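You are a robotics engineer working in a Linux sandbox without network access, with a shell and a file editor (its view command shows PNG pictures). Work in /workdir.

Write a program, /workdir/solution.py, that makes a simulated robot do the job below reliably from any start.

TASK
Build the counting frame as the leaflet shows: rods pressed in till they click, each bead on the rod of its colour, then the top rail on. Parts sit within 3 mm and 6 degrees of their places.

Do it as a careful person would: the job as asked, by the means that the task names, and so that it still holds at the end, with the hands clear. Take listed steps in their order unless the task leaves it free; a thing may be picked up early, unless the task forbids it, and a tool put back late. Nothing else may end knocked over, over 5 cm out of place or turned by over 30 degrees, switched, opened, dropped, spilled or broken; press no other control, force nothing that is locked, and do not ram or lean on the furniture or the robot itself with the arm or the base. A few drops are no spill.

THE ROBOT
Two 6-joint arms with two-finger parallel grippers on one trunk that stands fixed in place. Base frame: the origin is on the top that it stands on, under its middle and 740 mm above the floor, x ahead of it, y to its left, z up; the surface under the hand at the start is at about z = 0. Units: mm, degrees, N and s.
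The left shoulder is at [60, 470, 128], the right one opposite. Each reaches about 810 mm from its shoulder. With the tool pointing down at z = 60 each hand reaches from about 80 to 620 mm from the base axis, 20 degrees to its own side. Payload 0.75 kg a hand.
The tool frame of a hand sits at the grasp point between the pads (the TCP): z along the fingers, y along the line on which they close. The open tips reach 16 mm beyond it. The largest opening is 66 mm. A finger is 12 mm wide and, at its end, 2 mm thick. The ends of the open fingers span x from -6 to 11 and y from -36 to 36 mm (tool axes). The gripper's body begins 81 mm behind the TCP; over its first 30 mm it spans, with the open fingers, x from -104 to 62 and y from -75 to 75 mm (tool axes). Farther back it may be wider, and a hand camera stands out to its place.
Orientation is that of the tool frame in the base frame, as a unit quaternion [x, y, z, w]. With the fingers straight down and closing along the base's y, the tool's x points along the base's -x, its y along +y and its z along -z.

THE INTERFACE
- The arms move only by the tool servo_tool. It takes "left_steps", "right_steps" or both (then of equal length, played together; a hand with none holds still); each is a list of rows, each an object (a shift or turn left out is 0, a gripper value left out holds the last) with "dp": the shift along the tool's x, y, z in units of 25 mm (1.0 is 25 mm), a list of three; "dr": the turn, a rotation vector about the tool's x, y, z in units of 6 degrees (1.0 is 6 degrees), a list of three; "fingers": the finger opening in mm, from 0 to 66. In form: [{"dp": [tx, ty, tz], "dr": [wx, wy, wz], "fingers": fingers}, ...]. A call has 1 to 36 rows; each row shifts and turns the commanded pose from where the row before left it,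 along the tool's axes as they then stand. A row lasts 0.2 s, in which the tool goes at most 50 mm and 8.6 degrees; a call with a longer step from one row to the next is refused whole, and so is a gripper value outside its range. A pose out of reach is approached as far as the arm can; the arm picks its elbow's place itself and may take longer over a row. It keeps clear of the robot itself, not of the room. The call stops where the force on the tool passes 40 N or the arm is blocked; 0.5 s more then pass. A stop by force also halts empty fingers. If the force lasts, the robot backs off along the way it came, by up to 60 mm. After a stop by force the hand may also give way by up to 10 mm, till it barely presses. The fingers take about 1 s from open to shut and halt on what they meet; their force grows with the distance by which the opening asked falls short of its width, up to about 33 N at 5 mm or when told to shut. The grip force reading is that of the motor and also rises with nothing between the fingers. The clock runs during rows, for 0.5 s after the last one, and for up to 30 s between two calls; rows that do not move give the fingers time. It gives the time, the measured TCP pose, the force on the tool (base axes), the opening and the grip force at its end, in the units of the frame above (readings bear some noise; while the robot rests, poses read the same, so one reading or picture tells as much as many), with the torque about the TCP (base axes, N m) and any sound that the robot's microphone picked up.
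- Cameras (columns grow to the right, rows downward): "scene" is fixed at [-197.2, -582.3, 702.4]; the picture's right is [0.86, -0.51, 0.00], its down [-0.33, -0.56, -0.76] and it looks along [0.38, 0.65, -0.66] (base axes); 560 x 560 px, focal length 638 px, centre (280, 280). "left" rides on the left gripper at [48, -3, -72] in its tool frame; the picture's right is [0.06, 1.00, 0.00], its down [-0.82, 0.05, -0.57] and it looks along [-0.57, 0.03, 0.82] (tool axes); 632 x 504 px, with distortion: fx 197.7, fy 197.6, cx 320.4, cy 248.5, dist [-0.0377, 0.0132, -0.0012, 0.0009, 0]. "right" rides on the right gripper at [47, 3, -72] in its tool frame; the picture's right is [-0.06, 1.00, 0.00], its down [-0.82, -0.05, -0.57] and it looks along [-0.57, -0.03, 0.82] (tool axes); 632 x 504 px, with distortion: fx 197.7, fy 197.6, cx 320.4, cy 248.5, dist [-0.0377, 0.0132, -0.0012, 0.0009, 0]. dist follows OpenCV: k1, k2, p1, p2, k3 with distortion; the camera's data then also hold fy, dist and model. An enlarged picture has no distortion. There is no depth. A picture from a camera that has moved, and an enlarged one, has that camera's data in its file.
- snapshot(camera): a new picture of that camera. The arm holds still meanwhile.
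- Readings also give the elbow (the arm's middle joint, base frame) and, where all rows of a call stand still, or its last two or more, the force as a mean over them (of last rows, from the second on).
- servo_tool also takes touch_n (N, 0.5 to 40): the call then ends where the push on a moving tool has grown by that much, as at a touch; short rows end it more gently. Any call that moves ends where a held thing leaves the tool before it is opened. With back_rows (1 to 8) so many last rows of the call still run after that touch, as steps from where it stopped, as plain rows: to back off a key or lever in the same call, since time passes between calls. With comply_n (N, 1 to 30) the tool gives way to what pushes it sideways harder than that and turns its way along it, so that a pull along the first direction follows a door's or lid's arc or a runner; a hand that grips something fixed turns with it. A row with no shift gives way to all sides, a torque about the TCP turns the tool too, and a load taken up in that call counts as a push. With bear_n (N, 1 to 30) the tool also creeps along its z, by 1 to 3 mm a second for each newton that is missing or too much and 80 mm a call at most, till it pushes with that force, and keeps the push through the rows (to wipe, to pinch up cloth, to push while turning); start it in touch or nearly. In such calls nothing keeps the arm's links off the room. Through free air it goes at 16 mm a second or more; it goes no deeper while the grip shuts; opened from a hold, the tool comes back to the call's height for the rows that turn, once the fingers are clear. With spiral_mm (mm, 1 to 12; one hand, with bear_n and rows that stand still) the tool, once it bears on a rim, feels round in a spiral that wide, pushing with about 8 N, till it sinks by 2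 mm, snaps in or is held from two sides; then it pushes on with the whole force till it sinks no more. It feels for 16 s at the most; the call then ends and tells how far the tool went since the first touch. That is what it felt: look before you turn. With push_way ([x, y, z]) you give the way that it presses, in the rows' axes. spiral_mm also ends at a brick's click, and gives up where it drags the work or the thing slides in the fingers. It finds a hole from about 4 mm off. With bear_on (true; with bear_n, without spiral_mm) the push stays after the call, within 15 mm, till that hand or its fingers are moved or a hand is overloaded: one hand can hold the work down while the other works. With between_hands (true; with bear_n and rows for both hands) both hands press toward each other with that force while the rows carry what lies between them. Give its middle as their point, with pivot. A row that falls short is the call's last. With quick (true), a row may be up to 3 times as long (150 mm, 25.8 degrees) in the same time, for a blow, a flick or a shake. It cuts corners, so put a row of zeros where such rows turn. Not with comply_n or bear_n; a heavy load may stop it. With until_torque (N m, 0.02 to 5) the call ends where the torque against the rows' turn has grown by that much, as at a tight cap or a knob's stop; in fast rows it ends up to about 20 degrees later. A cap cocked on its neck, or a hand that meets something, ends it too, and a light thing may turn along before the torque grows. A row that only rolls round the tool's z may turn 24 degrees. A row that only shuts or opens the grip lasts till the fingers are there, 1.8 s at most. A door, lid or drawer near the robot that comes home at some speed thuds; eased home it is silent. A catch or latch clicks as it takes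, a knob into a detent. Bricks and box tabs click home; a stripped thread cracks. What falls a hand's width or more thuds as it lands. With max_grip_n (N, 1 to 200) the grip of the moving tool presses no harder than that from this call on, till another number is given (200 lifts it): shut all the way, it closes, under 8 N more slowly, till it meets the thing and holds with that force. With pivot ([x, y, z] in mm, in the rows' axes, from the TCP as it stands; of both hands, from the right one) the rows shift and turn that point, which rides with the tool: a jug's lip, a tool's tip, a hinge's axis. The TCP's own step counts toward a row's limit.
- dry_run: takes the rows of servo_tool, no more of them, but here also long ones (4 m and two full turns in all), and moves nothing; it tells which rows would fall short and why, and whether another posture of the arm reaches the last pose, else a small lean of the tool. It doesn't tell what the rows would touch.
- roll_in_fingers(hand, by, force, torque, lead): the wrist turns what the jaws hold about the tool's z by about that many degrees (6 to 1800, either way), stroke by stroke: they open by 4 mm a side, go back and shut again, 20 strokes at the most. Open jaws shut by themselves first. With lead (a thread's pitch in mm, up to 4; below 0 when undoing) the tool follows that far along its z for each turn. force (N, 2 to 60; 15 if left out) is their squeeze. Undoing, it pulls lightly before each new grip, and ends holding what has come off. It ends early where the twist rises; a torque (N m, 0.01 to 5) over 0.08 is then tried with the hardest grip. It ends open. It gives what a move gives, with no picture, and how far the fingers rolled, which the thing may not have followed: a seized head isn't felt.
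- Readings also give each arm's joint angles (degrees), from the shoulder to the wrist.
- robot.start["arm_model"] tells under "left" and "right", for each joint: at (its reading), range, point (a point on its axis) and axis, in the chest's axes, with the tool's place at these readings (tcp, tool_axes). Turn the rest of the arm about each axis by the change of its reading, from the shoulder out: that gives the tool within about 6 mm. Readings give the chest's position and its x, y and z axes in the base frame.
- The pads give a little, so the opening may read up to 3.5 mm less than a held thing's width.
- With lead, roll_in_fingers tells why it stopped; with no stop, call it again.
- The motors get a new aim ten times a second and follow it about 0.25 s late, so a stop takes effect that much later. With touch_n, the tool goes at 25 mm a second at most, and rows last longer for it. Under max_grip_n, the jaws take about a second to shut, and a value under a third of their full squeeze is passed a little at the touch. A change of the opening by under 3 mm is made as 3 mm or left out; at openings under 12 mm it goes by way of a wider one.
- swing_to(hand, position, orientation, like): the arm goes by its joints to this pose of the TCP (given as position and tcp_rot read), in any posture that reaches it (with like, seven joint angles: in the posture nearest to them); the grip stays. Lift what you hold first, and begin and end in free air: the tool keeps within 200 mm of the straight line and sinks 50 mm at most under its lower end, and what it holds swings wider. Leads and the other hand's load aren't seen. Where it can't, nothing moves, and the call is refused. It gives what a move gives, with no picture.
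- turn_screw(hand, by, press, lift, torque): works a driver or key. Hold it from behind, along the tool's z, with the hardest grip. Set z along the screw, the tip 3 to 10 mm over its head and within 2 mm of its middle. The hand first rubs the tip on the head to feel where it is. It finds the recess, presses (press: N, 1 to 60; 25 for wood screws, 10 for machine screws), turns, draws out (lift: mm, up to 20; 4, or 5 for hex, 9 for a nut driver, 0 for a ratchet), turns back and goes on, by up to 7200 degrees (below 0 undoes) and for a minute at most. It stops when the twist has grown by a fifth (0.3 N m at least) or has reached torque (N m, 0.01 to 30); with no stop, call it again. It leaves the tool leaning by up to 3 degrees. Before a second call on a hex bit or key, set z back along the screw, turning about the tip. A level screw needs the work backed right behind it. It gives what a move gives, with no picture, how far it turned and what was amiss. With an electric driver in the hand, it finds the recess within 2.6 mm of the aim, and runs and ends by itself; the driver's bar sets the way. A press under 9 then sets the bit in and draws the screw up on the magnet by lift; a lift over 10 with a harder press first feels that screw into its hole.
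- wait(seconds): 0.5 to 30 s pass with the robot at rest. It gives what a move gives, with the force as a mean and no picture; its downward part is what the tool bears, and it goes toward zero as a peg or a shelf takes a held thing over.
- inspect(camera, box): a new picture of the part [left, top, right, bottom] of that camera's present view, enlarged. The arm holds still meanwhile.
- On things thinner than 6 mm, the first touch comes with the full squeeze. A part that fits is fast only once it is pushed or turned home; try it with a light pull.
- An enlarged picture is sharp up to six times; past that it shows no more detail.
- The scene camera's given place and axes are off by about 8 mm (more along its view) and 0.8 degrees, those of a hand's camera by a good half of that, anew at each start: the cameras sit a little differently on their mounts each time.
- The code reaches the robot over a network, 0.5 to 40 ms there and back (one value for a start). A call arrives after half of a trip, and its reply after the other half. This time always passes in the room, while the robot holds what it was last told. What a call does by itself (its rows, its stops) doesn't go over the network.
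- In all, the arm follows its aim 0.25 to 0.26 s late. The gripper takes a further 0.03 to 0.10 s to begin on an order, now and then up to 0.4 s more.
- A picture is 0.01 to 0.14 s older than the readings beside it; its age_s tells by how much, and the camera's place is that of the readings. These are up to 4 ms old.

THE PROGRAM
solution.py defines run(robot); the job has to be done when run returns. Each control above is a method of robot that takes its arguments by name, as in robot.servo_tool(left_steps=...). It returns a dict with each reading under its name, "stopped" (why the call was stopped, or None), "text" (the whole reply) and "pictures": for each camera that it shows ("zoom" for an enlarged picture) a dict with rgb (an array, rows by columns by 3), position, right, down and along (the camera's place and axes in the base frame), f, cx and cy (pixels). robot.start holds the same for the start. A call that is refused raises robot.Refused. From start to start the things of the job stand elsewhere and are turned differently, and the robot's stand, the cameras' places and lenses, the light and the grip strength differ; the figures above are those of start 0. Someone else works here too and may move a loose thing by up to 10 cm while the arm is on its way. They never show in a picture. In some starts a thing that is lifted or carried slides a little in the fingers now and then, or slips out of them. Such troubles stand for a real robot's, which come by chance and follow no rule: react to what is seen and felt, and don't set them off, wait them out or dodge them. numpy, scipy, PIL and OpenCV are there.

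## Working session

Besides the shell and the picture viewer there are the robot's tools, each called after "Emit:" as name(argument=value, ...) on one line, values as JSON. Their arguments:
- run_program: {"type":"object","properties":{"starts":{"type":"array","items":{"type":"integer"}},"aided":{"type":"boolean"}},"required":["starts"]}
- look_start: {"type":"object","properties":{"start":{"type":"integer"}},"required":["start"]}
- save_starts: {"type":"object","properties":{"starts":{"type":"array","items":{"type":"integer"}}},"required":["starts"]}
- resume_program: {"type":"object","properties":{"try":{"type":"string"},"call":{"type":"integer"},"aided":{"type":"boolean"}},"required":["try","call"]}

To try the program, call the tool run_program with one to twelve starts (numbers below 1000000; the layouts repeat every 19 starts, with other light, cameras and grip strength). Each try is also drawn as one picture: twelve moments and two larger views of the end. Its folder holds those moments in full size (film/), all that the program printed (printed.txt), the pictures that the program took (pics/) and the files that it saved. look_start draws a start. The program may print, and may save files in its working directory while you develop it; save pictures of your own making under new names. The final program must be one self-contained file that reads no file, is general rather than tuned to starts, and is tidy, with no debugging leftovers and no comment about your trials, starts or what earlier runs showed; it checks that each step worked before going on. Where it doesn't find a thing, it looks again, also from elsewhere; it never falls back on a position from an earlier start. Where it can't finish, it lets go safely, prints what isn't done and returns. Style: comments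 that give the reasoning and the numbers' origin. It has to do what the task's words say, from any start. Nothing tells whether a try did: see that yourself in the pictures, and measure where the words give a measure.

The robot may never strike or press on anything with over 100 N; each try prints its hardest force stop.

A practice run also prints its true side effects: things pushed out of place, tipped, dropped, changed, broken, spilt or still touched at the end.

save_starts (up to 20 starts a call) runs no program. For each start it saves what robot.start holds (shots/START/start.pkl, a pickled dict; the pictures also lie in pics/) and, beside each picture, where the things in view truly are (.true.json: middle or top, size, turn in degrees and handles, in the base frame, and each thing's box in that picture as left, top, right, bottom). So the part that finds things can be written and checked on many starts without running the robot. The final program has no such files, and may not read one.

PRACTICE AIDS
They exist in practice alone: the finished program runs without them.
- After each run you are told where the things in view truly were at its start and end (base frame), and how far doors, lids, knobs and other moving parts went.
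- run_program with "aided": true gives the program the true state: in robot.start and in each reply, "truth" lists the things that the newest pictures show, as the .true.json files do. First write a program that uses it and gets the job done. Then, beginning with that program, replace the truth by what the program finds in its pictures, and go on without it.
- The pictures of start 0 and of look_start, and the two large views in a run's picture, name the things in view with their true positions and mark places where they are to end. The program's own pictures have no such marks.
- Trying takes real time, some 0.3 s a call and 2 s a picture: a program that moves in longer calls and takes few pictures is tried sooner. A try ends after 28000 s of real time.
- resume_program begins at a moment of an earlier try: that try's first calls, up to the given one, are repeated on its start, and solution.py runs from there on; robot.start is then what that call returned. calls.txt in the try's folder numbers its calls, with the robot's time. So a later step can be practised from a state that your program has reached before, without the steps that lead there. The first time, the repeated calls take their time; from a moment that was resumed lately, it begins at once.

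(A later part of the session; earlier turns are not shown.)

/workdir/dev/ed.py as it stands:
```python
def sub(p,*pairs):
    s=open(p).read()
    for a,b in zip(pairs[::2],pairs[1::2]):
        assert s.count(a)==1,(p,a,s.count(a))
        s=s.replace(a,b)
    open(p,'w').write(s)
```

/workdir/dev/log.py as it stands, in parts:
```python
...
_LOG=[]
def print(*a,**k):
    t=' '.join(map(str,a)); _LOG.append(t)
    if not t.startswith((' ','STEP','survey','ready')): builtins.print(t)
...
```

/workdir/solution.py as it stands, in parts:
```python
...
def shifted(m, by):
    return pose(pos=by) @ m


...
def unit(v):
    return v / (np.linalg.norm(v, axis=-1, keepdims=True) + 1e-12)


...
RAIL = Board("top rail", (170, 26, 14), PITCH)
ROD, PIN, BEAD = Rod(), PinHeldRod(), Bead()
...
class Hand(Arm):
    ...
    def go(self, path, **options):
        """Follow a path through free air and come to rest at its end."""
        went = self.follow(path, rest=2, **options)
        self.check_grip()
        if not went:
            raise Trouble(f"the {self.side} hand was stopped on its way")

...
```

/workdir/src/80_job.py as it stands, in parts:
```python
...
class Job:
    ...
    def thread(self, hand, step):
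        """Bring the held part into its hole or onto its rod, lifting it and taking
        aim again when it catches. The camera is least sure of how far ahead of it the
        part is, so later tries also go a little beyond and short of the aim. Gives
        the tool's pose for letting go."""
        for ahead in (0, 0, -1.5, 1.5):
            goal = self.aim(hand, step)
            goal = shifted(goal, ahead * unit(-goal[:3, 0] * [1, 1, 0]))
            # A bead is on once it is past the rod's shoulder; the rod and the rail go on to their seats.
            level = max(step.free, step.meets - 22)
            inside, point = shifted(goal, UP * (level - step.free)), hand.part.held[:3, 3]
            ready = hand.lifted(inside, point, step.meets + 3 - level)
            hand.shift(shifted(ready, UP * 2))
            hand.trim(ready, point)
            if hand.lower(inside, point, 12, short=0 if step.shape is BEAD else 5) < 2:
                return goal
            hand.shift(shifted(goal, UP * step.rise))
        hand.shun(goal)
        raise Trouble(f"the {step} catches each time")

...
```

Emit:
run_program(starts=[1900,3,8])

```text
start 1900: the program ran to its end; ended at 478 s after 494 calls; force stops 0; side effects: none; picture: runs/043_start1900/film.png
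truly, at the start (base frame, mm): counting frame base middle [137.0, 50.0, 14.0], turned 110.0 degrees; top rail middle [-34.0, 193.0, 7.0], turned 153.0 degrees; bead middle [190.0, -144.0, 12.0], turned -104.0 degrees; bead middle [173.0, -197.0, 12.0], turned -104.0 degrees; bead middle [161.0, -251.0, 12.0], turned -104.0 degrees; bead middle [242.0, -154.0, 12.0], turned -104.0 degrees; bead middle [235.0, -210.0, 12.0], turned -104.0 degrees; bead middle [215.0, -268.0, 12.0], turned -104.0 degrees; bead middle [304.0, -170.0, 12.0], turned -104.0 degrees; bead middle [289.0, -228.0, 12.0], turned -104.0 degrees; bead middle [273.0, -281.0, 12.0], turned -104.0 degrees; rod middle [286.0, 268.0, 69.0], turned -90.0 degrees; rod middle [286.0, 218.0, 69.0], turned -90.0 degrees; rod middle [287.0, 168.0, 69.0], turned -90.0 degrees; leaflet middle [470.0, 106.0, 133.0], turned -91.0 degrees; rod block middle [286.0, 218.0, 14.0], turned -90.0 degrees
truly, at the end (base frame, mm): counting frame base middle [136.0, 48.0, 14.0], turned 110.0 degrees; top rail middle [136.0, 48.0, 123.0], turned 109.0 degrees; bead middle [190.0, -144.0, 12.0], turned -104.0 degrees; bead middle [173.0, -197.0, 12.0], turned -104.0 degrees; bead middle [161.0, -251.0, 12.0], turned -104.0 degrees; bead middle [242.0, -154.0, 12.0], turned -104.0 degrees; bead middle [235.0, -210.0, 12.0], turned -104.0 degrees; bead middle [215.0, -268.0, 12.0], turned -104.0 degrees; bead middle [304.0, -170.0, 12.0], turned -104.0 degrees; bead middle [289.0, -228.0, 12.0], turned -104.0 degrees; bead middle [273.0, -281.0, 12.0], turned -104.0 degrees; rod middle [115.0, 106.0, 70.0], turned -129.0 degrees; rod middle [136.0, 48.0, 70.0], turned -100.0 degrees; rod middle [157.0, -10.0, 70.0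], turned -99.0 degrees; rod block middle [285.0, 220.0, 14.0], turned -89.0 degrees; bead tray middle [231.0, -212.0, 6.0], turned -104.0 degrees
BIAS left 0 0 lack 0.7 press 2
BIAS left 0 -1 lack -0.7 press -2
BIAS left 0 1 lack 11.2 press 13
BIAS left 0 -1.5 lack -1.1 press 0
BIAS left 0 1.5 lack -0.9 press 2
BIAS left 0 -2.2 lack -0.4 press -0
BIAS left 0 2.2 lack 11.4 press 15
BIAS left -1.5 0 lack -0.7 press 0
BIAS left 1.5 0 lack 0.5 press 0
BIAS left -2.2 0 lack -1.6 press 1
BIAS left 2.2 0 lack 11.1 press 15
The counting frame is built.

start 3: the program ran to its end; ended at 470 s after 483 calls; force stops 0; side effects: none; picture: runs/043_start3/film.png
truly, at the start (base frame, mm): counting frame base middle [227.0, 34.0, 14.0], turned -3.0 degrees; top rail middle [115.0, 267.0, 7.0], turned 68.0 degrees; bead middle [205.0, -182.0, 12.0], turned -129.0 degrees; bead middle [167.0, -224.0, 12.0], turned -129.0 degrees; bead middle [133.0, -268.0, 12.0], turned -129.0 degrees; bead middle [248.0, -214.0, 12.0], turned -129.0 degrees; bead middle [218.0, -261.0, 12.0], turned -129.0 degrees; bead middle [176.0, -306.0, 12.0], turned -129.0 degrees; bead middle [298.0, -254.0, 12.0], turned -129.0 degrees; bead middle [259.0, -301.0, 12.0], turned -129.0 degrees; bead middle [223.0, -342.0, 12.0], turned -129.0 degrees; rod middle [246.0, 288.0, 69.0], turned -81.0 degrees; rod middle [254.0, 238.0, 69.0], turned -81.0 degrees; rod middle [261.0, 189.0, 69.0], turned -81.0 degrees; leaflet middle [495.0, -69.0, 133.0], turned -95.0 degrees; rod block middle [254.0, 238.0, 14.0], turned -81.0 degrees
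truly, at the end (base frame, mm): counting frame base middle [228.0, 35.0, 14.0], turned -4.0 degrees; top rail middle [228.0, 35.0, 123.0], turned 176.0 degrees; bead middle [205.0, -182.0, 12.0], turned -129.0 degrees; bead middle [167.0, -224.0, 12.0], turned -129.0 degrees; bead middle [133.0, -268.0, 12.0], turned -129.0 degrees; bead middle [248.0, -214.0, 12.0], turned -129.0 degrees; bead middle [218.0, -261.0, 12.0], turned -129.0 degrees; bead middle [176.0, -306.0, 12.0], turned -129.0 degrees; bead middle [298.0, -254.0, 12.0], turned -129.0 degrees; bead middle [259.0, -301.0, 12.0], turned -129.0 degrees; bead middle [223.0, -342.0, 12.0], turned -129.0 degrees; rod middle [289.0, 30.0, 70.0], turned -130.0 degrees; rod middle [228.0, 35.0, 70.0], turned -115.0 degrees; rod middle [166.0, 39.0, 70.0], turned -101.0 degrees; rod block middle [253.0, 240.0, 14.0], turned -81.0 degrees; bead tray middle [214.0, -261.0, 6.0], turned -129.0 degrees
BIAS left 0 0 lack 0.1 press 1
BIAS left 0 -1 lack -0.8 press 2
BIAS left 0 1 lack -2.2 press -1
BIAS left 0 -1.5 lack -0.2 press 1
BIAS left 0 1.5 lack 0.5 press -0
BIAS left 0 -2.2 lack 11.4 press 15
BIAS left 0 2.2 lack 11.1 press 12
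BIAS left -1.5 0 lack -0.7 press 2
BIAS left 1.5 0 lack -1.2 press -0
BIAS left -2.2 0 lack 11.3 press 13
BIAS left 2.2 0 lack 11.4 press 12
The counting frame is built.

start 8: the program ran to its end; ended at 485 s after 489 calls; force stops 0; side effects: none; picture: runs/043_start8/film.png
truly, at the start (base frame, mm): counting frame base middle [274.0, 33.0, 14.0], turned -33.0 degrees; top rail middle [106.0, 235.0, 7.0], turned -150.0 degrees; bead middle [94.0, -225.0, 12.0], turned -79.0 degrees; bead middle [102.0, -281.0, 12.0], turned -79.0 degrees; bead middle [114.0, -335.0, 12.0], turned -79.0 degrees; bead middle [146.0, -212.0, 12.0], turned -79.0 degrees; bead middle [163.0, -266.0, 12.0], turned -79.0 degrees; bead middle [170.0, -327.0, 12.0], turned -79.0 degrees; bead middle [209.0, -200.0, 12.0], turned -79.0 degrees; bead middle [220.0, -260.0, 12.0], turned -79.0 degrees; bead middle [228.0, -314.0, 12.0], turned -79.0 degrees; rod middle [351.0, 332.0, 69.0], turned -109.0 degrees; rod middle [335.0, 285.0, 69.0], turned -109.0 degrees; rod middle [319.0, 238.0, 69.0], turned -109.0 degrees; leaflet middle [534.0, -5.0, 133.0], turned -83.0 degrees; rod block middle [335.0, 285.0, 14.0], turned -109.0 degrees
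truly, at the end (base frame, mm): counting frame base middle [274.0, 35.0, 14.0], turned -33.0 degrees; top rail middle [274.0, 36.0, 123.0], turned -33.0 degrees; bead middle [94.0, -225.0, 12.0], turned -79.0 degrees; bead middle [102.0, -281.0, 12.0], turned -79.0 degrees; bead middle [114.0, -335.0, 12.0], turned -79.0 degrees; bead middle [146.0, -212.0, 12.0], turned -79.0 degrees; bead middle [163.0, -266.0, 12.0], turned -79.0 degrees; bead middle [170.0, -327.0, 12.0], turned -79.0 degrees; bead middle [209.0, -200.0, 12.0], turned -79.0 degrees; bead middle [220.0, -260.0, 12.0], turned -79.0 degrees; bead middle [228.0, -314.0, 12.0], turned -79.0 degrees; rod middle [326.0, 2.0, 70.0], turned -143.0 degrees; rod middle [274.0, 35.0, 70.0], turned -80.0 degrees; rod middle [222.0, 69.0, 70.0], turned -78.0 degrees; rod block middle [333.0, 286.0, 14.0], turned -110.0 degrees; bead tray middle [160.0, -269.0, 6.0], turned -79.0 degrees
BIAS left 0 0 lack -2.4 press 2
BIAS left 0 -1 lack -0.2 press 1
BIAS left 0 1 lack 0.3 press 2
BIAS left 0 -1.5 lack -0.1 press -0
BIAS left 0 1.5 lack 0.0 press -3
BIAS left 0 -2.2 lack 0.3 press -1
BIAS left 0 2.2 lack 11.3 press 13
BIAS left -1.5 0 lack 0.4 press 1
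BIAS left 1.5 0 lack 9.9 press 15
BIAS left -2.2 0 lack 11.4 press 14
BIAS left 2.2 0 lack 11.4 press 14
The counting frame is built.
```

```bash
cd /workdir && export PYTHONPATH=dev:$PYTHONPATH && python - <<'EOF'
from ed import sub
sub('src/80_job.py','''        aim again when it catches. The camera is least sure of how far ahead of it the
        part is, so later tries also go a little beyond and short of the aim. Gives
        the tool's pose for letting go."""
        for ahead in (0, 0, -1.5, 1.5):
            goal = self.aim(hand, step)
            goal = shifted(goal, ahead * unit(-goal[:3, 0] * [1, 1, 0]))
''','''        aim again when it catches. The same view tends to give the same error, so later
        tries go round the aim by 1.7 mm, which is what the rail's chamfers take up.
        Gives the tool's pose for letting go."""
        for aside in ((0, 0), (0, 0), (-1.2, -1.2), (1.2, 1.2), (-1.2, 1.2), (1.2, -1.2)):
            goal = shifted(self.aim(hand, step), self.base.place[:3, :2] @ aside)
''')
EOF
cat > dev/bias_exp2.py <<'EOF'
# ---- dev experiment: a standing error of aim
_aim=Job.aim
_rng=None; _bias={}
def aim(self,hand,step):
    global _rng
    if _rng is None: _rng=np.random.default_rng(int(abs(hand.robot.start['left_position'][0]*10)))
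    if step not in _bias:
        a=_rng.uniform(0,2*np.pi); r={RAIL:2.3,ROD:2.8,BEAD:4.0}[step.shape]
        _bias[step]=r*np.array([np.cos(a),np.sin(a),0])
    return shifted(_aim(self,hand,step),_bias[step])
Job.aim=aim
_thread=Job.thread
def thread(self,hand,step):
    n=len(_LOG)
    try: return _thread(self,hand,step)
    finally: print('TRIES',step,sum(l.startswith('   lower') for l in _LOG[n:]))
Job.thread=thread
_ls=leaflet_steps
def leaflet_steps():
    s=_ls(); return s[:4]+s[-1:]
EOF
cat src/*.py dev/log.py dev/bias_exp2.py > solution.py; python -m py_compile solution.py
```

```text
(no output)
```

Emit:
run_program(starts=[1900,3,8,12])

```text
start 1900: the program ran to its end; ended at 1002 s after 1040 calls; force stops 0; side effects: none; picture: runs/044_start1900/film.png
truly, at the start (base frame, mm): counting frame base middle [137.0, 50.0, 14.0], turned 110.0 degrees; top rail middle [-34.0, 193.0, 7.0], turned 153.0 degrees; bead middle [190.0, -144.0, 12.0], turned -104.0 degrees; bead middle [173.0, -197.0, 12.0], turned -104.0 degrees; bead middle [161.0, -251.0, 12.0], turned -104.0 degrees; bead middle [242.0, -154.0, 12.0], turned -104.0 degrees; bead middle [235.0, -210.0, 12.0], turned -104.0 degrees; bead middle [215.0, -268.0, 12.0], turned -104.0 degrees; bead middle [304.0, -170.0, 12.0], turned -104.0 degrees; bead middle [289.0, -228.0, 12.0], turned -104.0 degrees; bead middle [273.0, -281.0, 12.0], turned -104.0 degrees; rod middle [286.0, 268.0, 69.0], turned -90.0 degrees; rod middle [286.0, 218.0, 69.0], turned -90.0 degrees; rod middle [287.0, 168.0, 69.0], turned -90.0 degrees; leaflet middle [470.0, 106.0, 133.0], turned -91.0 degrees; rod block middle [286.0, 218.0, 14.0], turned -90.0 degrees
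truly, at the end (base frame, mm): counting frame base middle [137.0, 54.0, 14.0], turned 111.0 degrees; top rail middle [137.0, 54.0, 123.0], turned 111.0 degrees; bead middle [190.0, -144.0, 12.0], turned -104.0 degrees; bead middle [173.0, -197.0, 12.0], turned -104.0 degrees; bead middle [161.0, -251.0, 12.0], turned -104.0 degrees; bead middle [160.0, -3.0, 36.0], turned -96.0 degrees; bead middle [235.0, -210.0, 12.0], turned -104.0 degrees; bead middle [215.0, -268.0, 12.0], turned -104.0 degrees; bead middle [304.0, -170.0, 12.0], turned -104.0 degrees; bead middle [289.0, -228.0, 12.0], turned -104.0 degrees; bead middle [273.0, -281.0, 12.0], turned -104.0 degrees; rod middle [114.0, 112.0, 70.0], turned -129.0 degrees; rod middle [137.0, 54.0, 70.0], turned -97.0 degrees; rod middle [160.0, -3.0, 70.0], turned -98.0 degrees; rod block middle [285.0, 221.0, 14.0], turned -90.0 degrees; bead tray middle [231.0, -212.0, 6.0], turned -104.0 degrees
TRIES rod at the red dot 4
TRIES rod at the blue dot 5
TRIES rod at the yellow dot 3
TRIES red bead at the red dot 2
TRIES top rail 6
Looking again: the top rail catches each time.
TRIES top rail 0
Looking again: the left hand finds no free way.
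TRIES top rail 5
Looking again: the left hand finds no free way.
TRIES top rail 6
Looking again: the top rail catches each time.
TRIES top rail 3
The counting frame is built.

start 3: the program ran to its end; ended at 665 s after 668 calls; force stops 0; side effects: none; picture: runs/044_start3/film.png
truly, at the start (base frame, mm): counting frame base middle [227.0, 34.0, 14.0], turned -3.0 degrees; top rail middle [115.0, 267.0, 7.0], turned 68.0 degrees; bead middle [205.0, -182.0, 12.0], turned -129.0 degrees; bead middle [167.0, -224.0, 12.0], turned -129.0 degrees; bead middle [133.0, -268.0, 12.0], turned -129.0 degrees; bead middle [248.0, -214.0, 12.0], turned -129.0 degrees; bead middle [218.0, -261.0, 12.0], turned -129.0 degrees; bead middle [176.0, -306.0, 12.0], turned -129.0 degrees; bead middle [298.0, -254.0, 12.0], turned -129.0 degrees; bead middle [259.0, -301.0, 12.0], turned -129.0 degrees; bead middle [223.0, -342.0, 12.0], turned -129.0 degrees; rod middle [246.0, 288.0, 69.0], turned -81.0 degrees; rod middle [254.0, 238.0, 69.0], turned -81.0 degrees; rod middle [261.0, 189.0, 69.0], turned -81.0 degrees; leaflet middle [495.0, -69.0, 133.0], turned -95.0 degrees; rod block middle [254.0, 238.0, 14.0], turned -81.0 degrees
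truly, at the end (base frame, mm): counting frame base middle [225.0, 34.0, 14.0], turned -6.0 degrees; top rail middle [226.0, 33.0, 123.0], turned -6.0 degrees; bead middle [205.0, -182.0, 12.0], turned -129.0 degrees; bead middle [167.0, -224.0, 12.0], turned -129.0 degrees; bead middle [133.0, -268.0, 12.0], turned -129.0 degrees; bead middle [163.0, 40.0, 36.0], turned -170.0 degrees; bead middle [218.0, -261.0, 12.0], turned -129.0 degrees; bead middle [176.0, -306.0, 12.0], turned -129.0 degrees; bead middle [298.0, -254.0, 12.0], turned -129.0 degrees; bead middle [259.0, -301.0, 12.0], turned -129.0 degrees; bead middle [223.0, -342.0, 12.0], turned -129.0 degrees; rod middle [287.0, 28.0, 70.0], turned -115.0 degrees; rod middle [225.0, 34.0, 70.0], turned -118.0 degrees; rod middle [164.0, 40.0, 70.0], turned -102.0 degrees; rod block middle [253.0, 239.0, 14.0], turned -81.0 degrees; bead tray middle [214.0, -261.0, 6.0], turned -129.0 degrees
TRIES rod at the red dot 1
TRIES rod at the blue dot 1
TRIES rod at the yellow dot 6
Looking again: the rod at the yellow dot catches each time.
TRIES rod at the yellow dot 3
TRIES red bead at the red dot 1
TRIES top rail 6
Looking again: the top rail catches each time.
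TRIES top rail 4
The counting frame is built.

start 8: the program ran to its end; ended at 555 s after 542 calls; force stops 0; side effects: none; picture: runs/044_start8/film.png
truly, at the start (base frame, mm): counting frame base middle [274.0, 33.0, 14.0], turned -33.0 degrees; top rail middle [106.0, 235.0, 7.0], turned -150.0 degrees; bead middle [94.0, -225.0, 12.0], turned -79.0 degrees; bead middle [102.0, -281.0, 12.0], turned -79.0 degrees; bead middle [114.0, -335.0, 12.0], turned -79.0 degrees; bead middle [146.0, -212.0, 12.0], turned -79.0 degrees; bead middle [163.0, -266.0, 12.0], turned -79.0 degrees; bead middle [170.0, -327.0, 12.0], turned -79.0 degrees; bead middle [209.0, -200.0, 12.0], turned -79.0 degrees; bead middle [220.0, -260.0, 12.0], turned -79.0 degrees; bead middle [228.0, -314.0, 12.0], turned -79.0 degrees; rod middle [351.0, 332.0, 69.0], turned -109.0 degrees; rod middle [335.0, 285.0, 69.0], turned -109.0 degrees; rod middle [319.0, 238.0, 69.0], turned -109.0 degrees; leaflet middle [534.0, -5.0, 133.0], turned -83.0 degrees; rod block middle [335.0, 285.0, 14.0], turned -109.0 degrees
truly, at the end (base frame, mm): counting frame base middle [273.0, 40.0, 14.0], turned -38.0 degrees; top rail middle [273.0, 41.0, 123.0], turned -38.0 degrees; bead middle [94.0, -225.0, 12.0], turned -79.0 degrees; bead middle [102.0, -281.0, 12.0], turned -79.0 degrees; bead middle [114.0, -335.0, 12.0], turned -79.0 degrees; bead middle [225.0, 79.0, 36.0], turned -150.0 degrees; bead middle [163.0, -266.0, 12.0], turned -79.0 degrees; bead middle [170.0, -327.0, 12.0], turned -79.0 degrees; bead middle [209.0, -200.0, 12.0], turned -79.0 degrees; bead middle [220.0, -260.0, 12.0], turned -79.0 degrees; bead middle [224.0, 79.0, 51.0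], turned -41.0 degrees; rod middle [322.0, 2.0, 70.0], turned -42.0 degrees; rod middle [273.0, 40.0, 70.0], turned -86.0 degrees; rod middle [224.0, 78.0, 70.0], turned -80.0 degrees; rod block middle [332.0, 287.0, 14.0], turned -109.0 degrees; bead tray middle [160.0, -269.0, 6.0], turned -79.0 degrees
TRIES rod at the red dot 3
TRIES rod at the blue dot 1
TRIES rod at the yellow dot 4
TRIES red bead at the red dot 1
Looking again: the right hand doesn't reach that far.
TRIES red bead at the red dot 1
TRIES top rail 3
The counting frame is built.

start 12: the program ran to its end; ended at 500 s after 515 calls; force stops 0; side effects: none; picture: runs/044_start12/film.png
truly, at the start (base frame, mm): counting frame base middle [224.0, 177.0, 14.0], turned 55.0 degrees; top rail middle [452.0, 58.0, 7.0], turned -87.0 degrees; bead middle [194.0, -58.0, 12.0], turned -101.0 degrees; bead middle [180.0, -113.0, 12.0], turned -101.0 degrees; bead middle [170.0, -167.0, 12.0], turned -101.0 degrees; bead middle [247.0, -66.0, 12.0], turned -101.0 degrees; bead middle [242.0, -122.0, 12.0], turned -101.0 degrees; bead middle [226.0, -182.0, 12.0], turned -101.0 degrees; bead middle [310.0, -79.0, 12.0], turned -101.0 degrees; bead middle [297.0, -138.0, 12.0], turned -101.0 degrees; bead middle [284.0, -192.0, 12.0], turned -101.0 degrees; rod middle [403.0, 308.0, 69.0], turned -85.0 degrees; rod middle [407.0, 258.0, 69.0], turned -85.0 degrees; rod middle [411.0, 209.0, 69.0], turned -85.0 degrees; bead tray middle [239.0, -124.0, 6.0], turned -101.0 degrees; leaflet middle [603.0, -20.0, 133.0], turned -96.0 degrees
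truly, at the end (base frame, mm): counting frame base middle [219.0, 172.0, 14.0], turned 55.0 degrees; top rail middle [219.0, 172.0, 123.0], turned 55.0 degrees; bead middle [194.0, -58.0, 12.0], turned -101.0 degrees; bead middle [180.0, -113.0, 12.0], turned -101.0 degrees; bead middle [170.0, -167.0, 12.0], turned -101.0 degrees; bead middle [184.0, 121.0, 36.0], turned -122.0 degrees; bead middle [242.0, -122.0, 12.0], turned -101.0 degrees; bead middle [226.0, -182.0, 12.0], turned -101.0 degrees; bead middle [310.0, -79.0, 12.0], turned -101.0 degrees; bead middle [297.0, -138.0, 12.0], turned -101.0 degrees; bead middle [284.0, -192.0, 12.0], turned -101.0 degrees; rod middle [254.0, 223.0, 70.0], turned -91.0 degrees; rod middle [219.0, 172.0, 70.0], turned -70.0 degrees; rod middle [183.0, 121.0, 70.0], turned -96.0 degrees; rod block middle [404.0, 261.0, 14.0], turned -85.0 degrees
TRIES rod at the red dot 5
TRIES rod at the blue dot 4
TRIES rod at the yellow dot 1
TRIES red bead at the red dot 1
TRIES top rail 3
The counting frame is built.
```

```bash
cd /workdir && grep -n "STEP red" -A28 runs/044_start8/log.txt | cut -c1-230 | head -60; echo ======; grep -n "STEP top rail" -A400 runs/044_start1900/log.txt | grep -v "trim True" | sed 's/lat\/z.*est://' | cut -c1-200 | head -120
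```

```text
62:STEP red bead at the red dot t 362.6
63-  pick red bead right lean 10 at [ 146.69 -214.31    4.17] [ 71.  -6. 141.  -1.  36.  -5.]
64-   [58] locate red bead: sup 1.00 d [-0.65 -0.06  0.66] [-0.08 -0.25 -0.  ]
65-   trim True [0.49 0.3  0.27] [-0.65  0.05 -0.13]
66-   [59] locate base: n 1 d [0.   0.03 0.  ] 0.18
67-   [60] grip: sup 0.73 d [-0.94 -0.03  0.38] [-0.06 -1.13 -0.  ] tip [-0.79 -0.04  0.39] w 32.8 g 23.8
68-   trim True [ 0.24 -0.11  0.38] [-0.2   0.28  0.14]
69-   lower -0.9 click False F [ -5.6 -26.   -5.3] lat/z/Fz/est: 0.8/24/6/2 0.8/24/7/5 0.1/23/1/6 0.1/23/14/9 1.2/16/-1/5 1.2/1/6/-2 0.8/-1/-5/-1 tilt [-0.24  0.47  0.11]
70-TRIES red bead at the red dot 1
71-Looking again: the right hand doesn't reach that far.
72-survey: [('base', [276.0, 33.0, 0.0]), ('rod block', [336.0, 284.0, 0.0]), ('top rail', [109.0, 233.0, 0.0]), ('red bead', [102.0, -283.0, 4.0]), ('red bead', [228.0, -317.0, 4.0]), ('blue bead', [209.0, -203.0, 4.0]), ('blue b
73:STEP red bead at the red dot t 428.4
74-  pick red bead right lean 10 at [ 228.22 -317.09    4.22] [ 38. -12. 148.   8.  38. -45.]
75-   [68] locate red bead: sup 0.97 d [-0.23  0.18  0.47] [-0.05 -0.24 -0.  ]
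76-   trim True [0.38 0.69 0.54] [-0.38  0.58 -0.14]
77-   [69] locate base: n 1 d [-0.31 -0.2   0.  ] 0.14
78-   [70] grip: sup 0.89 d [-0.93 -0.02  0.77] [-0.44 -1.24 -0.  ] tip [-0.77 -0.08  0.77] w 32.8 g 23.5
79-   trim True [ 0.32  0.03 -0.62] [-0.33 -0.56  0.07]
80-   lower -1.3 click False F [-0.8 -6.3  1.4] lat/z/Fz/est: 0.2/23/1/2 0.3/16/0/-1 0.5/14/6/2 1.1/9/5/3 1.1/3/4/1 1.1/-1/1/0 tilt [-0.38 -0.71  0.07]
81-TRIES red bead at the red dot 1
82-   [71] locate base: n 1 d [-2.74  2.52  0.  ] -2.23
83-STEP top rail t 480.2
84-  pick top rail left lean 0 at [108.82 232.7    0.  ] [ 79.  -5. 141.  -1.  45. -69.]
85-   [74] locate top rail: sup 1.00 d [-0.28 -0.12  0.76] [-0.01  0.07  0.08]
86-   trim True [ 0.65 -0.45  0.56] [ 0.39 -0.06  0.09]
87-   [75] locate base: n 1 d [-0.52 -0.3   0.  ] -0.03
88-   [76] grip: sup 0.87 d [ 0.92 -0.21  0.06] [ 0.   -0.53 -0.15] tip [ 0.99 -0.21  0.06] w 25.2 g 24.1
89-   trim True [-0.47  0.12  0.76] [ 0.15 -0.04 -0.02]
90-   lower 11.2 click False F [-3.5  7.6 11.1] lat/z/Fz/est: 0.4/18/-0/1 0.6/16/-1/2 0.5/16/3/5 0.5/16/9/8 0.5/16/10/11 0.5/16/11/14 tilt [-1.37 -0.83 -0.07]
91-   [77] locate base: n 1 d [0.1  0.18 0.  ] -0.04
92-   [78] grip: sup 0.87 d [0.01 0.01 0.02] [-0.34  0.73  0.17] tip [-0.08 -0.03  0.02] w 25.2 g 24.2
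93-   trim True [ 0.35  0.45 -0.05] [ 0.2   0.   -0.26]
94-   lower 10.9 click False F [-0.5  1.2 15.1] lat/z/Fz/est: 0.7/19/5/3 0.7/16/6/3 0.7/16/12/6 0.7/16/9/9 0.7/16/15/12 tilt [-1.69 -0.89 -0.18]
95-   [79] locate base: n 1 d [ 0.23 -0.    0.  ] 0.02
96-   [80] grip: sup 0.86 d [-0.01  0.03  0.19] [-0.15  1.22  0.09] tip [-0.16  0.01  0.19] w 25.2 g 24.0
97-   trim True [-0.19  0.28  0.95] [ 0.12  0.17 -0.17]
98-   lower 0.2 click False F [-0.2 -0.2  4.2] lat/z/Fz/est: 0.5/18/4/1 0.4/14/1/-0 0.5/12/3/1 0.3/8/-3/-1 0.4/7/3/1 0.6/5/4/2 tilt [-0.59 -0.17 -0.2 ]
99-TRIES top rail 3
100-   lower 5.1 click False F [ 2.9 -7.7 20.8] lat/z/Fz/est: 1.2/4/4/2 0.4/0/-1/0 0.4/0/2/3 0.3/0/6/6 0.4/0/14/9 0.4/0/16/12 0.4/0/21/15 tilt [ 0.05  0.18 -0.2 ]
101-   [81] locate base: n 1 d [-0.66  0.29  0.  ] -0.33
======
92:STEP top rail t 452.2
93-  pick top rail left lean 0 at [-15.07 190.19   0.  ] [106.   3. 131.   3.  50.  81.]
94-   [78] locate top rail: sup 0.92 d [-2.21 -1.    3.6 ] [-0.04  0.27 -0.35]
96-   [79] locate base: n 1 d [-1.82  4.12  0.  ] -0.43
97-   [80] grip: sup 0.83 d [ 0.53 -0.3   0.34] [-0.29  0.08 -0.19] tip [ 0.52 -0.33  0.34] w 25.2 g 33.2
99-   lower 12.5 click False F [-0.7 -2.  19.2]  0.4/18/1/2 0.3/18/7/4 0.3/18/8/7 0.4/18/21/10 0.4/18/19/13 tilt [-2.28 -0.51 -0.12]
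100-   [81] locate base: n 1 d [-0.16 -0.15  0.  ] 0.03
101-   [82] grip: sup 0.86 d [ 0.06 -0.05 -0.02] [-0.05  1.35  0.06] tip [-0.11 -0.05 -0.02] w 25.2 g 33.0
103-   lower 12.6 click False F [ 0.4 -1.7 21.1]  0.4/19/1/2 0.3/18/8/5 0.4/18/9/8 0.4/18/9/11 0.5/18/21/14 tilt [-2.32 -0.64 -0.08]
104-   [83] locate base: n 1 d [-0.32  0.06  0.  ] 0.01
105-   [84] grip: sup 0.88 d [ 0.04 -0.04 -0.06] [-0.15  1.28 -0.01] tip [-0.12 -0.06 -0.06] w 25.2 g 33.3
107-   lower 12.4 click False F [ 0.6 -1.2 15.6]  0.8/17/0/0 0.8/17/6/3 0.4/17/6/6 0.6/17/13/10 0.6/17/16/13 tilt [-2.1  -0.59  0.22]
108-   [85] locate base: n 1 d [ 0.58 -0.26  0.  ] -0.04
109-   [86] grip: sup 0.88 d [ 0.05 -0.04 -0.03] [-0.21  1.62 -0.03] tip [-0.15 -0.06 -0.03] w 25.2 g 33.3
111-   lower 12.9 click False F [ 0.6  1.4 15.9]  0.4/19/0/2 0.5/18/2/3 0.6/18/13/6 0.6/18/12/10 0.6/18/16/13 tilt [-2.06 -0.45 -0.22]
112-   [87] locate base: n 1 d [ 0.11 -0.07  0.  ] -0.05
113-   [88] grip: sup 0.83 d [-0.02 -0.02 -0.07] [-0.16  1.02  0.01] tip [-0.15 -0.04 -0.07] w 25.2 g 33.2
115-   lower 13.0 click False F [-1.7  7.8 13. ]  0.3/18/4/2 0.2/18/13/4 0.3/18/7/8 0.2/18/14/11 0.1/18/13/14 tilt [-2.22 -0.55  0.08]
116-   [89] locate base: n 1 d [-0.04 -0.21  0.  ] 0.02
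117-   [90] grip: sup 0.83 d [ 0.03 -0.01 -0.01] [ 0.02  0.92 -0.05] tip [-0.08 -0.   -0.01] w 25.2 g 33.1
119-   lower 12.9 click False F [ 0.1  0.8 17.5]  0.5/19/5/2 0.7/18/7/4 0.6/18/7/7 0.8/18/10/11 0.8/18/18/14 tilt [-1.74 -0.44 -0.26]
120-TRIES top rail 6
121-Looking again: the top rail catches each time.
122-survey: [('base', [158.0, 57.0, 0.0]), ('top rail', [-17.0, 190.0, 4.0]), ('rod block', [307.0, 228.0, 0.0]), ('red bead', [198.0, -191.0, 4.0]), ('red bead', [299.0, -275.0, 4.0]), ('blue bead', 
123:STEP top rail t 570.6
124-   !! refused ['do', 'mount', 'thread', 'aim', 'travel'] [ 66.  17.  78.   3.  95. 179.]
125-   !! refused ['do', 'mount', 'thread', 'aim', 'travel'] [ 66.  17.  78.   3.  95. 179.]
126-TRIES top rail 0
127-Looking again: the left hand finds no free way.
128-   [98] grip: sup 0.86 d [-0.    0.04 -0.  ] [0.18 0.72 0.01] tip [-0.09  0.06 -0.  ] w 25.2 g 33.1
129-   lower 0.2 click False F [-2.5  6.   7.8]  0.4/4/0/-1 0.5/2/3/-1 0.4/1/3/0 1.3/0/5/1 1.2/-0/3/4 1.1/-1/8/8 tilt [ 0.36  0.08 -0.19]
130-survey: [('base', [159.0, 57.0, 0.0]), ('rod block', [306.0, 225.0, 0.0]), ('top rail', [235.0, 200.0, 0.0]), ('red bead', [198.0, -191.0, 4.0]), ('red bead', [299.0, -275.0, 4.0]), ('blue bead', 
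131:STEP top rail t 630.5
132-  pick top rail left lean 0 at [234.63 200.13   0.  ] [ 58.   7. 125.   2.  51. -30.]
133-   [106] locate top rail: sup 0.94 d [ 0.58 -3.15 -1.17] [-0.03 -0.3  -0.34]
135-   [107] locate base: n 1 d [-0.34  2.19  0.  ] -0.13
136-   [108] grip: sup 0.83 d [ 0.52 -0.27  0.62] [-0.26 -1.19  0.08] tip [ 0.66 -0.3   0.62] w 25.2 g 33.3
138-   lower 12.4 click False F [-2.1  3.1 14.5]  0.4/18/-0/1 0.8/17/4/3 0.7/17/12/6 0.9/17/14/9 0.8/17/14/13 tilt [-2.13 -0.38 -0.08]
139-   [109] locate base: n 1 d [0.12 0.02 0.  ] 0.03
140-   [110] grip: sup 0.85 d [ 0.05 -0.06  0.01] [-0.09  1.02 -0.05] tip [-0.08 -0.07  0.01] w 25.2 g 33.5
142-   lower 12.4 click False F [-0.7  4.1 14.7]  0.4/17/2/0 0.5/17/4/4 0.5/17/7/6 0.6/17/15/9 0.6/17/15/12 tilt [-2.04 -0.32  0.07]
143-   [111] locate base: n 1 d [-0.29 -0.31  0.  ] 0.0
144-   [112] grip: sup 0.86 d [ 0.03 -0.02 -0.03] [ 0.1   0.95 -0.08] tip [-0.09 -0.   -0.03] w 25.2 g 33.1
146-   lower 12.5 click False F [ 1.4 -5.5 20.4]  0.2/18/0/2 0.4/18/10/5 0.5/18/8/8 0.2/17/10/11 0.3/17/20/14 tilt [-1.8  -0.41 -0.15]
147-   [113] locate base: n 1 d [0.12 0.02 0.  ] 0.04
148-   [114] grip: sup 0.85 d [ 0.04 -0.01 -0.04] [ 0.12  0.83 -0.07] tip [-0.06  0.01 -0.04] w 25.2 g 32.8
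150-   lower 12.4 click False F [ 0.  -0.1 18.7]  0.4/18/-2/0 0.6/17/6/3 0.8/17/11/6 0.5/17/9/9 0.6/17/19/13 tilt [-1.71 -0.5  -0.16]
151-   [115] locate base: n 1 d [ 0.15 -0.12  0.  ] -0.04
152-   [116] grip: sup 0.88 d [ 0.04 -0.04 -0.05] [-0.21  0.93 -0.05] tip [-0.07 -0.07 -0.05] w 25.2 g 33.4
154-   lower 12.6 click False F [ 0.3  0.5 18.3]  0.3/19/0/1 0.3/18/2/3 0.4/18/5/7 0.5/18/15/10 0.5/18/18/13 tilt [-2.12 -0.76 -0.03]
155-   !! refused ['do', 'mount', 'thread', 'aim', 'travel'] [ 66.  14.  82.   3.  90. 179.]
156-   !! refused ['do', 'mount', 'thread', 'aim', 'travel'] [ 66.  14.  82.   3.  90. 179.]
157-   !! refused ['do', 'mount', 'thread', 'aim', 'travel'] [ 66.  14.  82.   3.  90. 179.]
158-   !! refused ['do', 'mount', 'thread', 'aim', 'travel'] [ 66.  14.  82.   3.  90. 179.]
159-TRIES top rail 5
160-Looking again: the left hand finds no free way.
161-   [118] grip: sup 0.87 d [ 0.02  0.02 -0.02] [ 0.09  1.21 -0.05] tip [-0.13  0.04 -0.02] w 25.2 g 33.0
162-   lower -0.1 click False F [-3.4  5.   8.7]  0.2/5/2/2 0.3/3/4/1 0.8/1/3/0 1.0/-0/3/1 0.5/-1/9/3 tilt [0.56 0.38 0.07]
163-survey: [('base', [158.0, 57.0, 0.0]), ('rod block', [305.0, 225.0, 0.0]), ('top rail', [233.0, 200.0, 0.0]), ('red bead', [198.0, -191.0, 4.0]), ('red bead', [299.0, -275.0, 4.0]), ('blue bead', 
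164:STEP top rail t 767.8
165-  pick top rail left lean 0 at [232.78 200.39   0.  ] [ 58.   7. 125.   2.  51. -29.]
166-   [126] locate top rail: sup 0.96 d [ 0.56 -2.9  -1.27] [-0.03 -0.32 -0.35]
168-   [127] locate base: n 1 d [-0.56  1.54  0.  ] -0.08
169-   [128] grip: sup 0.85 d [-0.31 -0.29 -0.88] [-0.09 -0.82 -0.03] tip [-0.21 -0.3  -0.88] w 25.2 g 33.2
171-   lower 12.4 click False F [ 0.9 -5.5 21.6]  0.1/18/-1/1 0.1/18/5/4 0.3/18/12/7 0.3/17/20/10 0.5/17/22/13 tilt [-2.1  -0.4   0.03]
172-   [129] locate base: n 1 d [-0.16  0.12  0.  ] 0.03
173-   [130] grip: sup 0.84 d [ 0.02 -0.06  0.04] [-0.02  0.83  0.01] tip [-0.09 -0.06  0.04] w 25.2 g 33.2
175-   lower 12.5 click False F [-1.2  4.6 13.9]  0.3/18/1/2 0.3/18/5/4 0.3/18/6/7 0.4/18/12/10 0.5/18/14/13 tilt [-1.83 -0.44  0.16]
176-   [131] locate base: n 1 d [-0.03 -0.51  0.  ] 0.03
177-   [132] grip: sup 0.88 d [-0.01 -0.01 -0.01] [-0.05  0.91 -0.04] tip [-0.12 -0.02 -0.01] w 25.2 g 32.9
179-   lower 12.6 click False F [ 0.5 -6.2 21.9]  0.2/18/-1/2 0.3/18/7/4 0.5/18/12/7 0.5/18/18/10 0.4/18/22/14 tilt [-2.04 -0.67 -0.19]
180-   [133] locate base: n 1 d [0.1  0.56 0.  ] -0.04
181-   [134] grip: sup 0.88 d [ 0.03 -0.    0.02] [-0.02  0.86 -0.08] tip [-0.07 -0.01  0.02] w 25.2 g 33.2
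183-   lower 12.6 click False F [ 0.4  1.  18.1]  0.8/18/-1/-0 0.9/18/4/3 0.6/18/4/5 0.7/18/9/8 0.6/18/9/12 0.8/18/18/15 tilt [-1.64 -0.59 -0.25]
184-   [135] locate base: n 1 d [ 0.12 -0.44  0.  ] 0.02
185-   [136] grip: sup 0.86 d [0.03 0.   0.  ] [ 0.11  0.49 -0.02] tip [-0.03  0.02  0.  ] w 25.2 g 32.4
187-   lower 12.6 click False F [-0.3  1.1 17.4]  0.1/18/-1/1 0.1/18/2/3 0.1/18/5/6 0.3/18/9/9 0.2/18/10/12 0.3/18/17/15 tilt [-1.58 -0.6  -0.16]
188-   [137] locate base: n 1 d [-0.08  0.    0.  ] -0.08
189-   [138] grip: sup 0.88 d [-0.02 -0.    0.  ] [ 0.03  0.69 -0.02] tip [-0.11  0.    0.01] w 25.2 g 32.7
191-   lower 12.7 click False F [ 0.8 -5.1 23.2]  0.3/18/0/1 0.4/18/9/4 0.5/18/6/7 0.7/18/21/10 0.7/18/23/14 tilt [-2.3  -0.58 -0.05]
192-TRIES top rail 6
193-Looking again: the top rail catches each time.
194-   [140] grip: sup 0.84 d [ 0.03  0.   -0.02] [-0.16  1.1  -0.03] tip [-0.1  -0.02 -0.01] w 25.2 g 32.7
195-   lower 0.1 click False F [-3.   5.6  3.9]  0.8/4/2/2 0.5/2/3/-1 0.5/1/4/-0 0.1/-1/4/-0 tilt [ 0.74  0.34 -0.38]
196-survey: [('base', [159.0, 57.0, 0.0]), ('rod block', [305.0, 225.0, 0.0]), ('top rail', [234.0, 201.0, 0.0]), ('red bead', [198.0, -192.0, 4.0]), ('red bead', [299.0, -275.0, 4.0]), ('blue bead', 
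197:STEP top rail t 915.1
198-  pick top rail left lean 10 at [233.74 200.97   0.  ] [ 61.  12. 118.  -3.  62. -23.]
199-   [148] locate top rail: sup 1.00 d [ 0.82 -3.6  -1.55] [-0.08 -0.27 -0.37]
201-   [149] locate base: n 1 d [-0.47  1.58  0.  ] 0.04
202-   [150] grip: sup 0.87 d [ 0.53 -0.32  0.32] [-0.3  -0.96 -0.2 ] tip [ 0.65 -0.36  0.32] w 25.2 g 33.0
204-   lower 12.0 click False F [-2.   5.7 15.4]  0.3/17/1/-1 0.4/17/2/3 0.4/17/7/6 0.5/17/8/9 0.6/17/19/12 0.6/17/15/15 tilt [-2.   -0.73 -0.43]
205-   [151] locate base: n 1 d [-0.13  0.15  0.  ] -0.02
206-   [152] grip: sup 0.88 d [ 0.   -0.05 -0.02] [-0.31  1.16  0.12] tip [-0.14 -0.09 -0.02] w 25.2 g 33.0
208-   lower 12.2 click False F [-0.9  2.6 15.2]  0.5/19/2/3 0.5/18/8/5 0.7/17/11/8 0.7/17/13/11 0.8/17/15/14 tilt [-2.26 -0.63  0.29]
209-   [153] locate base: n 1 d [-0.04  0.01  0.  ] 0.08
210-   [154] grip: sup 0.86 d [ 0.04 -0.03 -0.06] [-0.11  1.3   0.03] tip [-0.12 -0.04 -0.06] w 25.2 g 32.8
212-   lower -1.8 click False F [-0.8  3.1  3.3]  0.8/17/-0/0 0.7/14/-0/-0 1.5/13/2/1 0.6/10/-0/-1 0.4/8/1/-0 0.7/7/4/2 0.8/3/3/-1 tilt [-0.24 -0.07  0.14]
213-TRIES top rail 3
214-   lower 5.9 click False F [ 0.9 -6.2 20.9]  1.2/3/4/3 0.6/1/3/3 0.6/1/6/7 0.6/1/8/10 0.7/1/21/13 tilt [ 0.07 -0.03  0.12]
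215-   [155] locate base: n 1 d [-0.21  0.63  0.  ] 0.2
216-   [156] locate top rail: sup 0.90 d [ 0.61 -2.46  0.84] [ 0.12  0.18 -0.06]
217-The counting frame is built.
```

```bash
cd /workdir && cat src/*.py > solution.py && python -m py_compile solution.py && (python -m pyflakes solution.py; awk 'length>120' solution.py | wc -l; grep -n "open(\|pickle\|truth\|import " solution.py; grep -n "print(" solution.py; wc -l solution.py; md5sum solution.py); cp solution.py /tmp/final_v2.py; rm -rf /tmp/src_045; cp -r src /tmp/src_045
```

```text
0
12:from contextlib import contextmanager
13:from itertools import islice, permutations, product
15:import cv2
16:import numpy as np
17:from scipy.ndimage import gaussian_filter1d
18:from scipy.optimize import least_squares
19:from scipy.spatial.transform import Rotation
1824:                print(f"Looking again: {trouble}.")
1835:                print(f"Not cleared away: {trouble}.")
1842:    print("Not done: " + ", ".join(map(str, job.todo)) + "." if job.todo else "The counting frame is built.")
1842 solution.py
fdbc3330e82df2682a219d7653d7ed0c  solution.py
python3.13: No module named pyflakes
```

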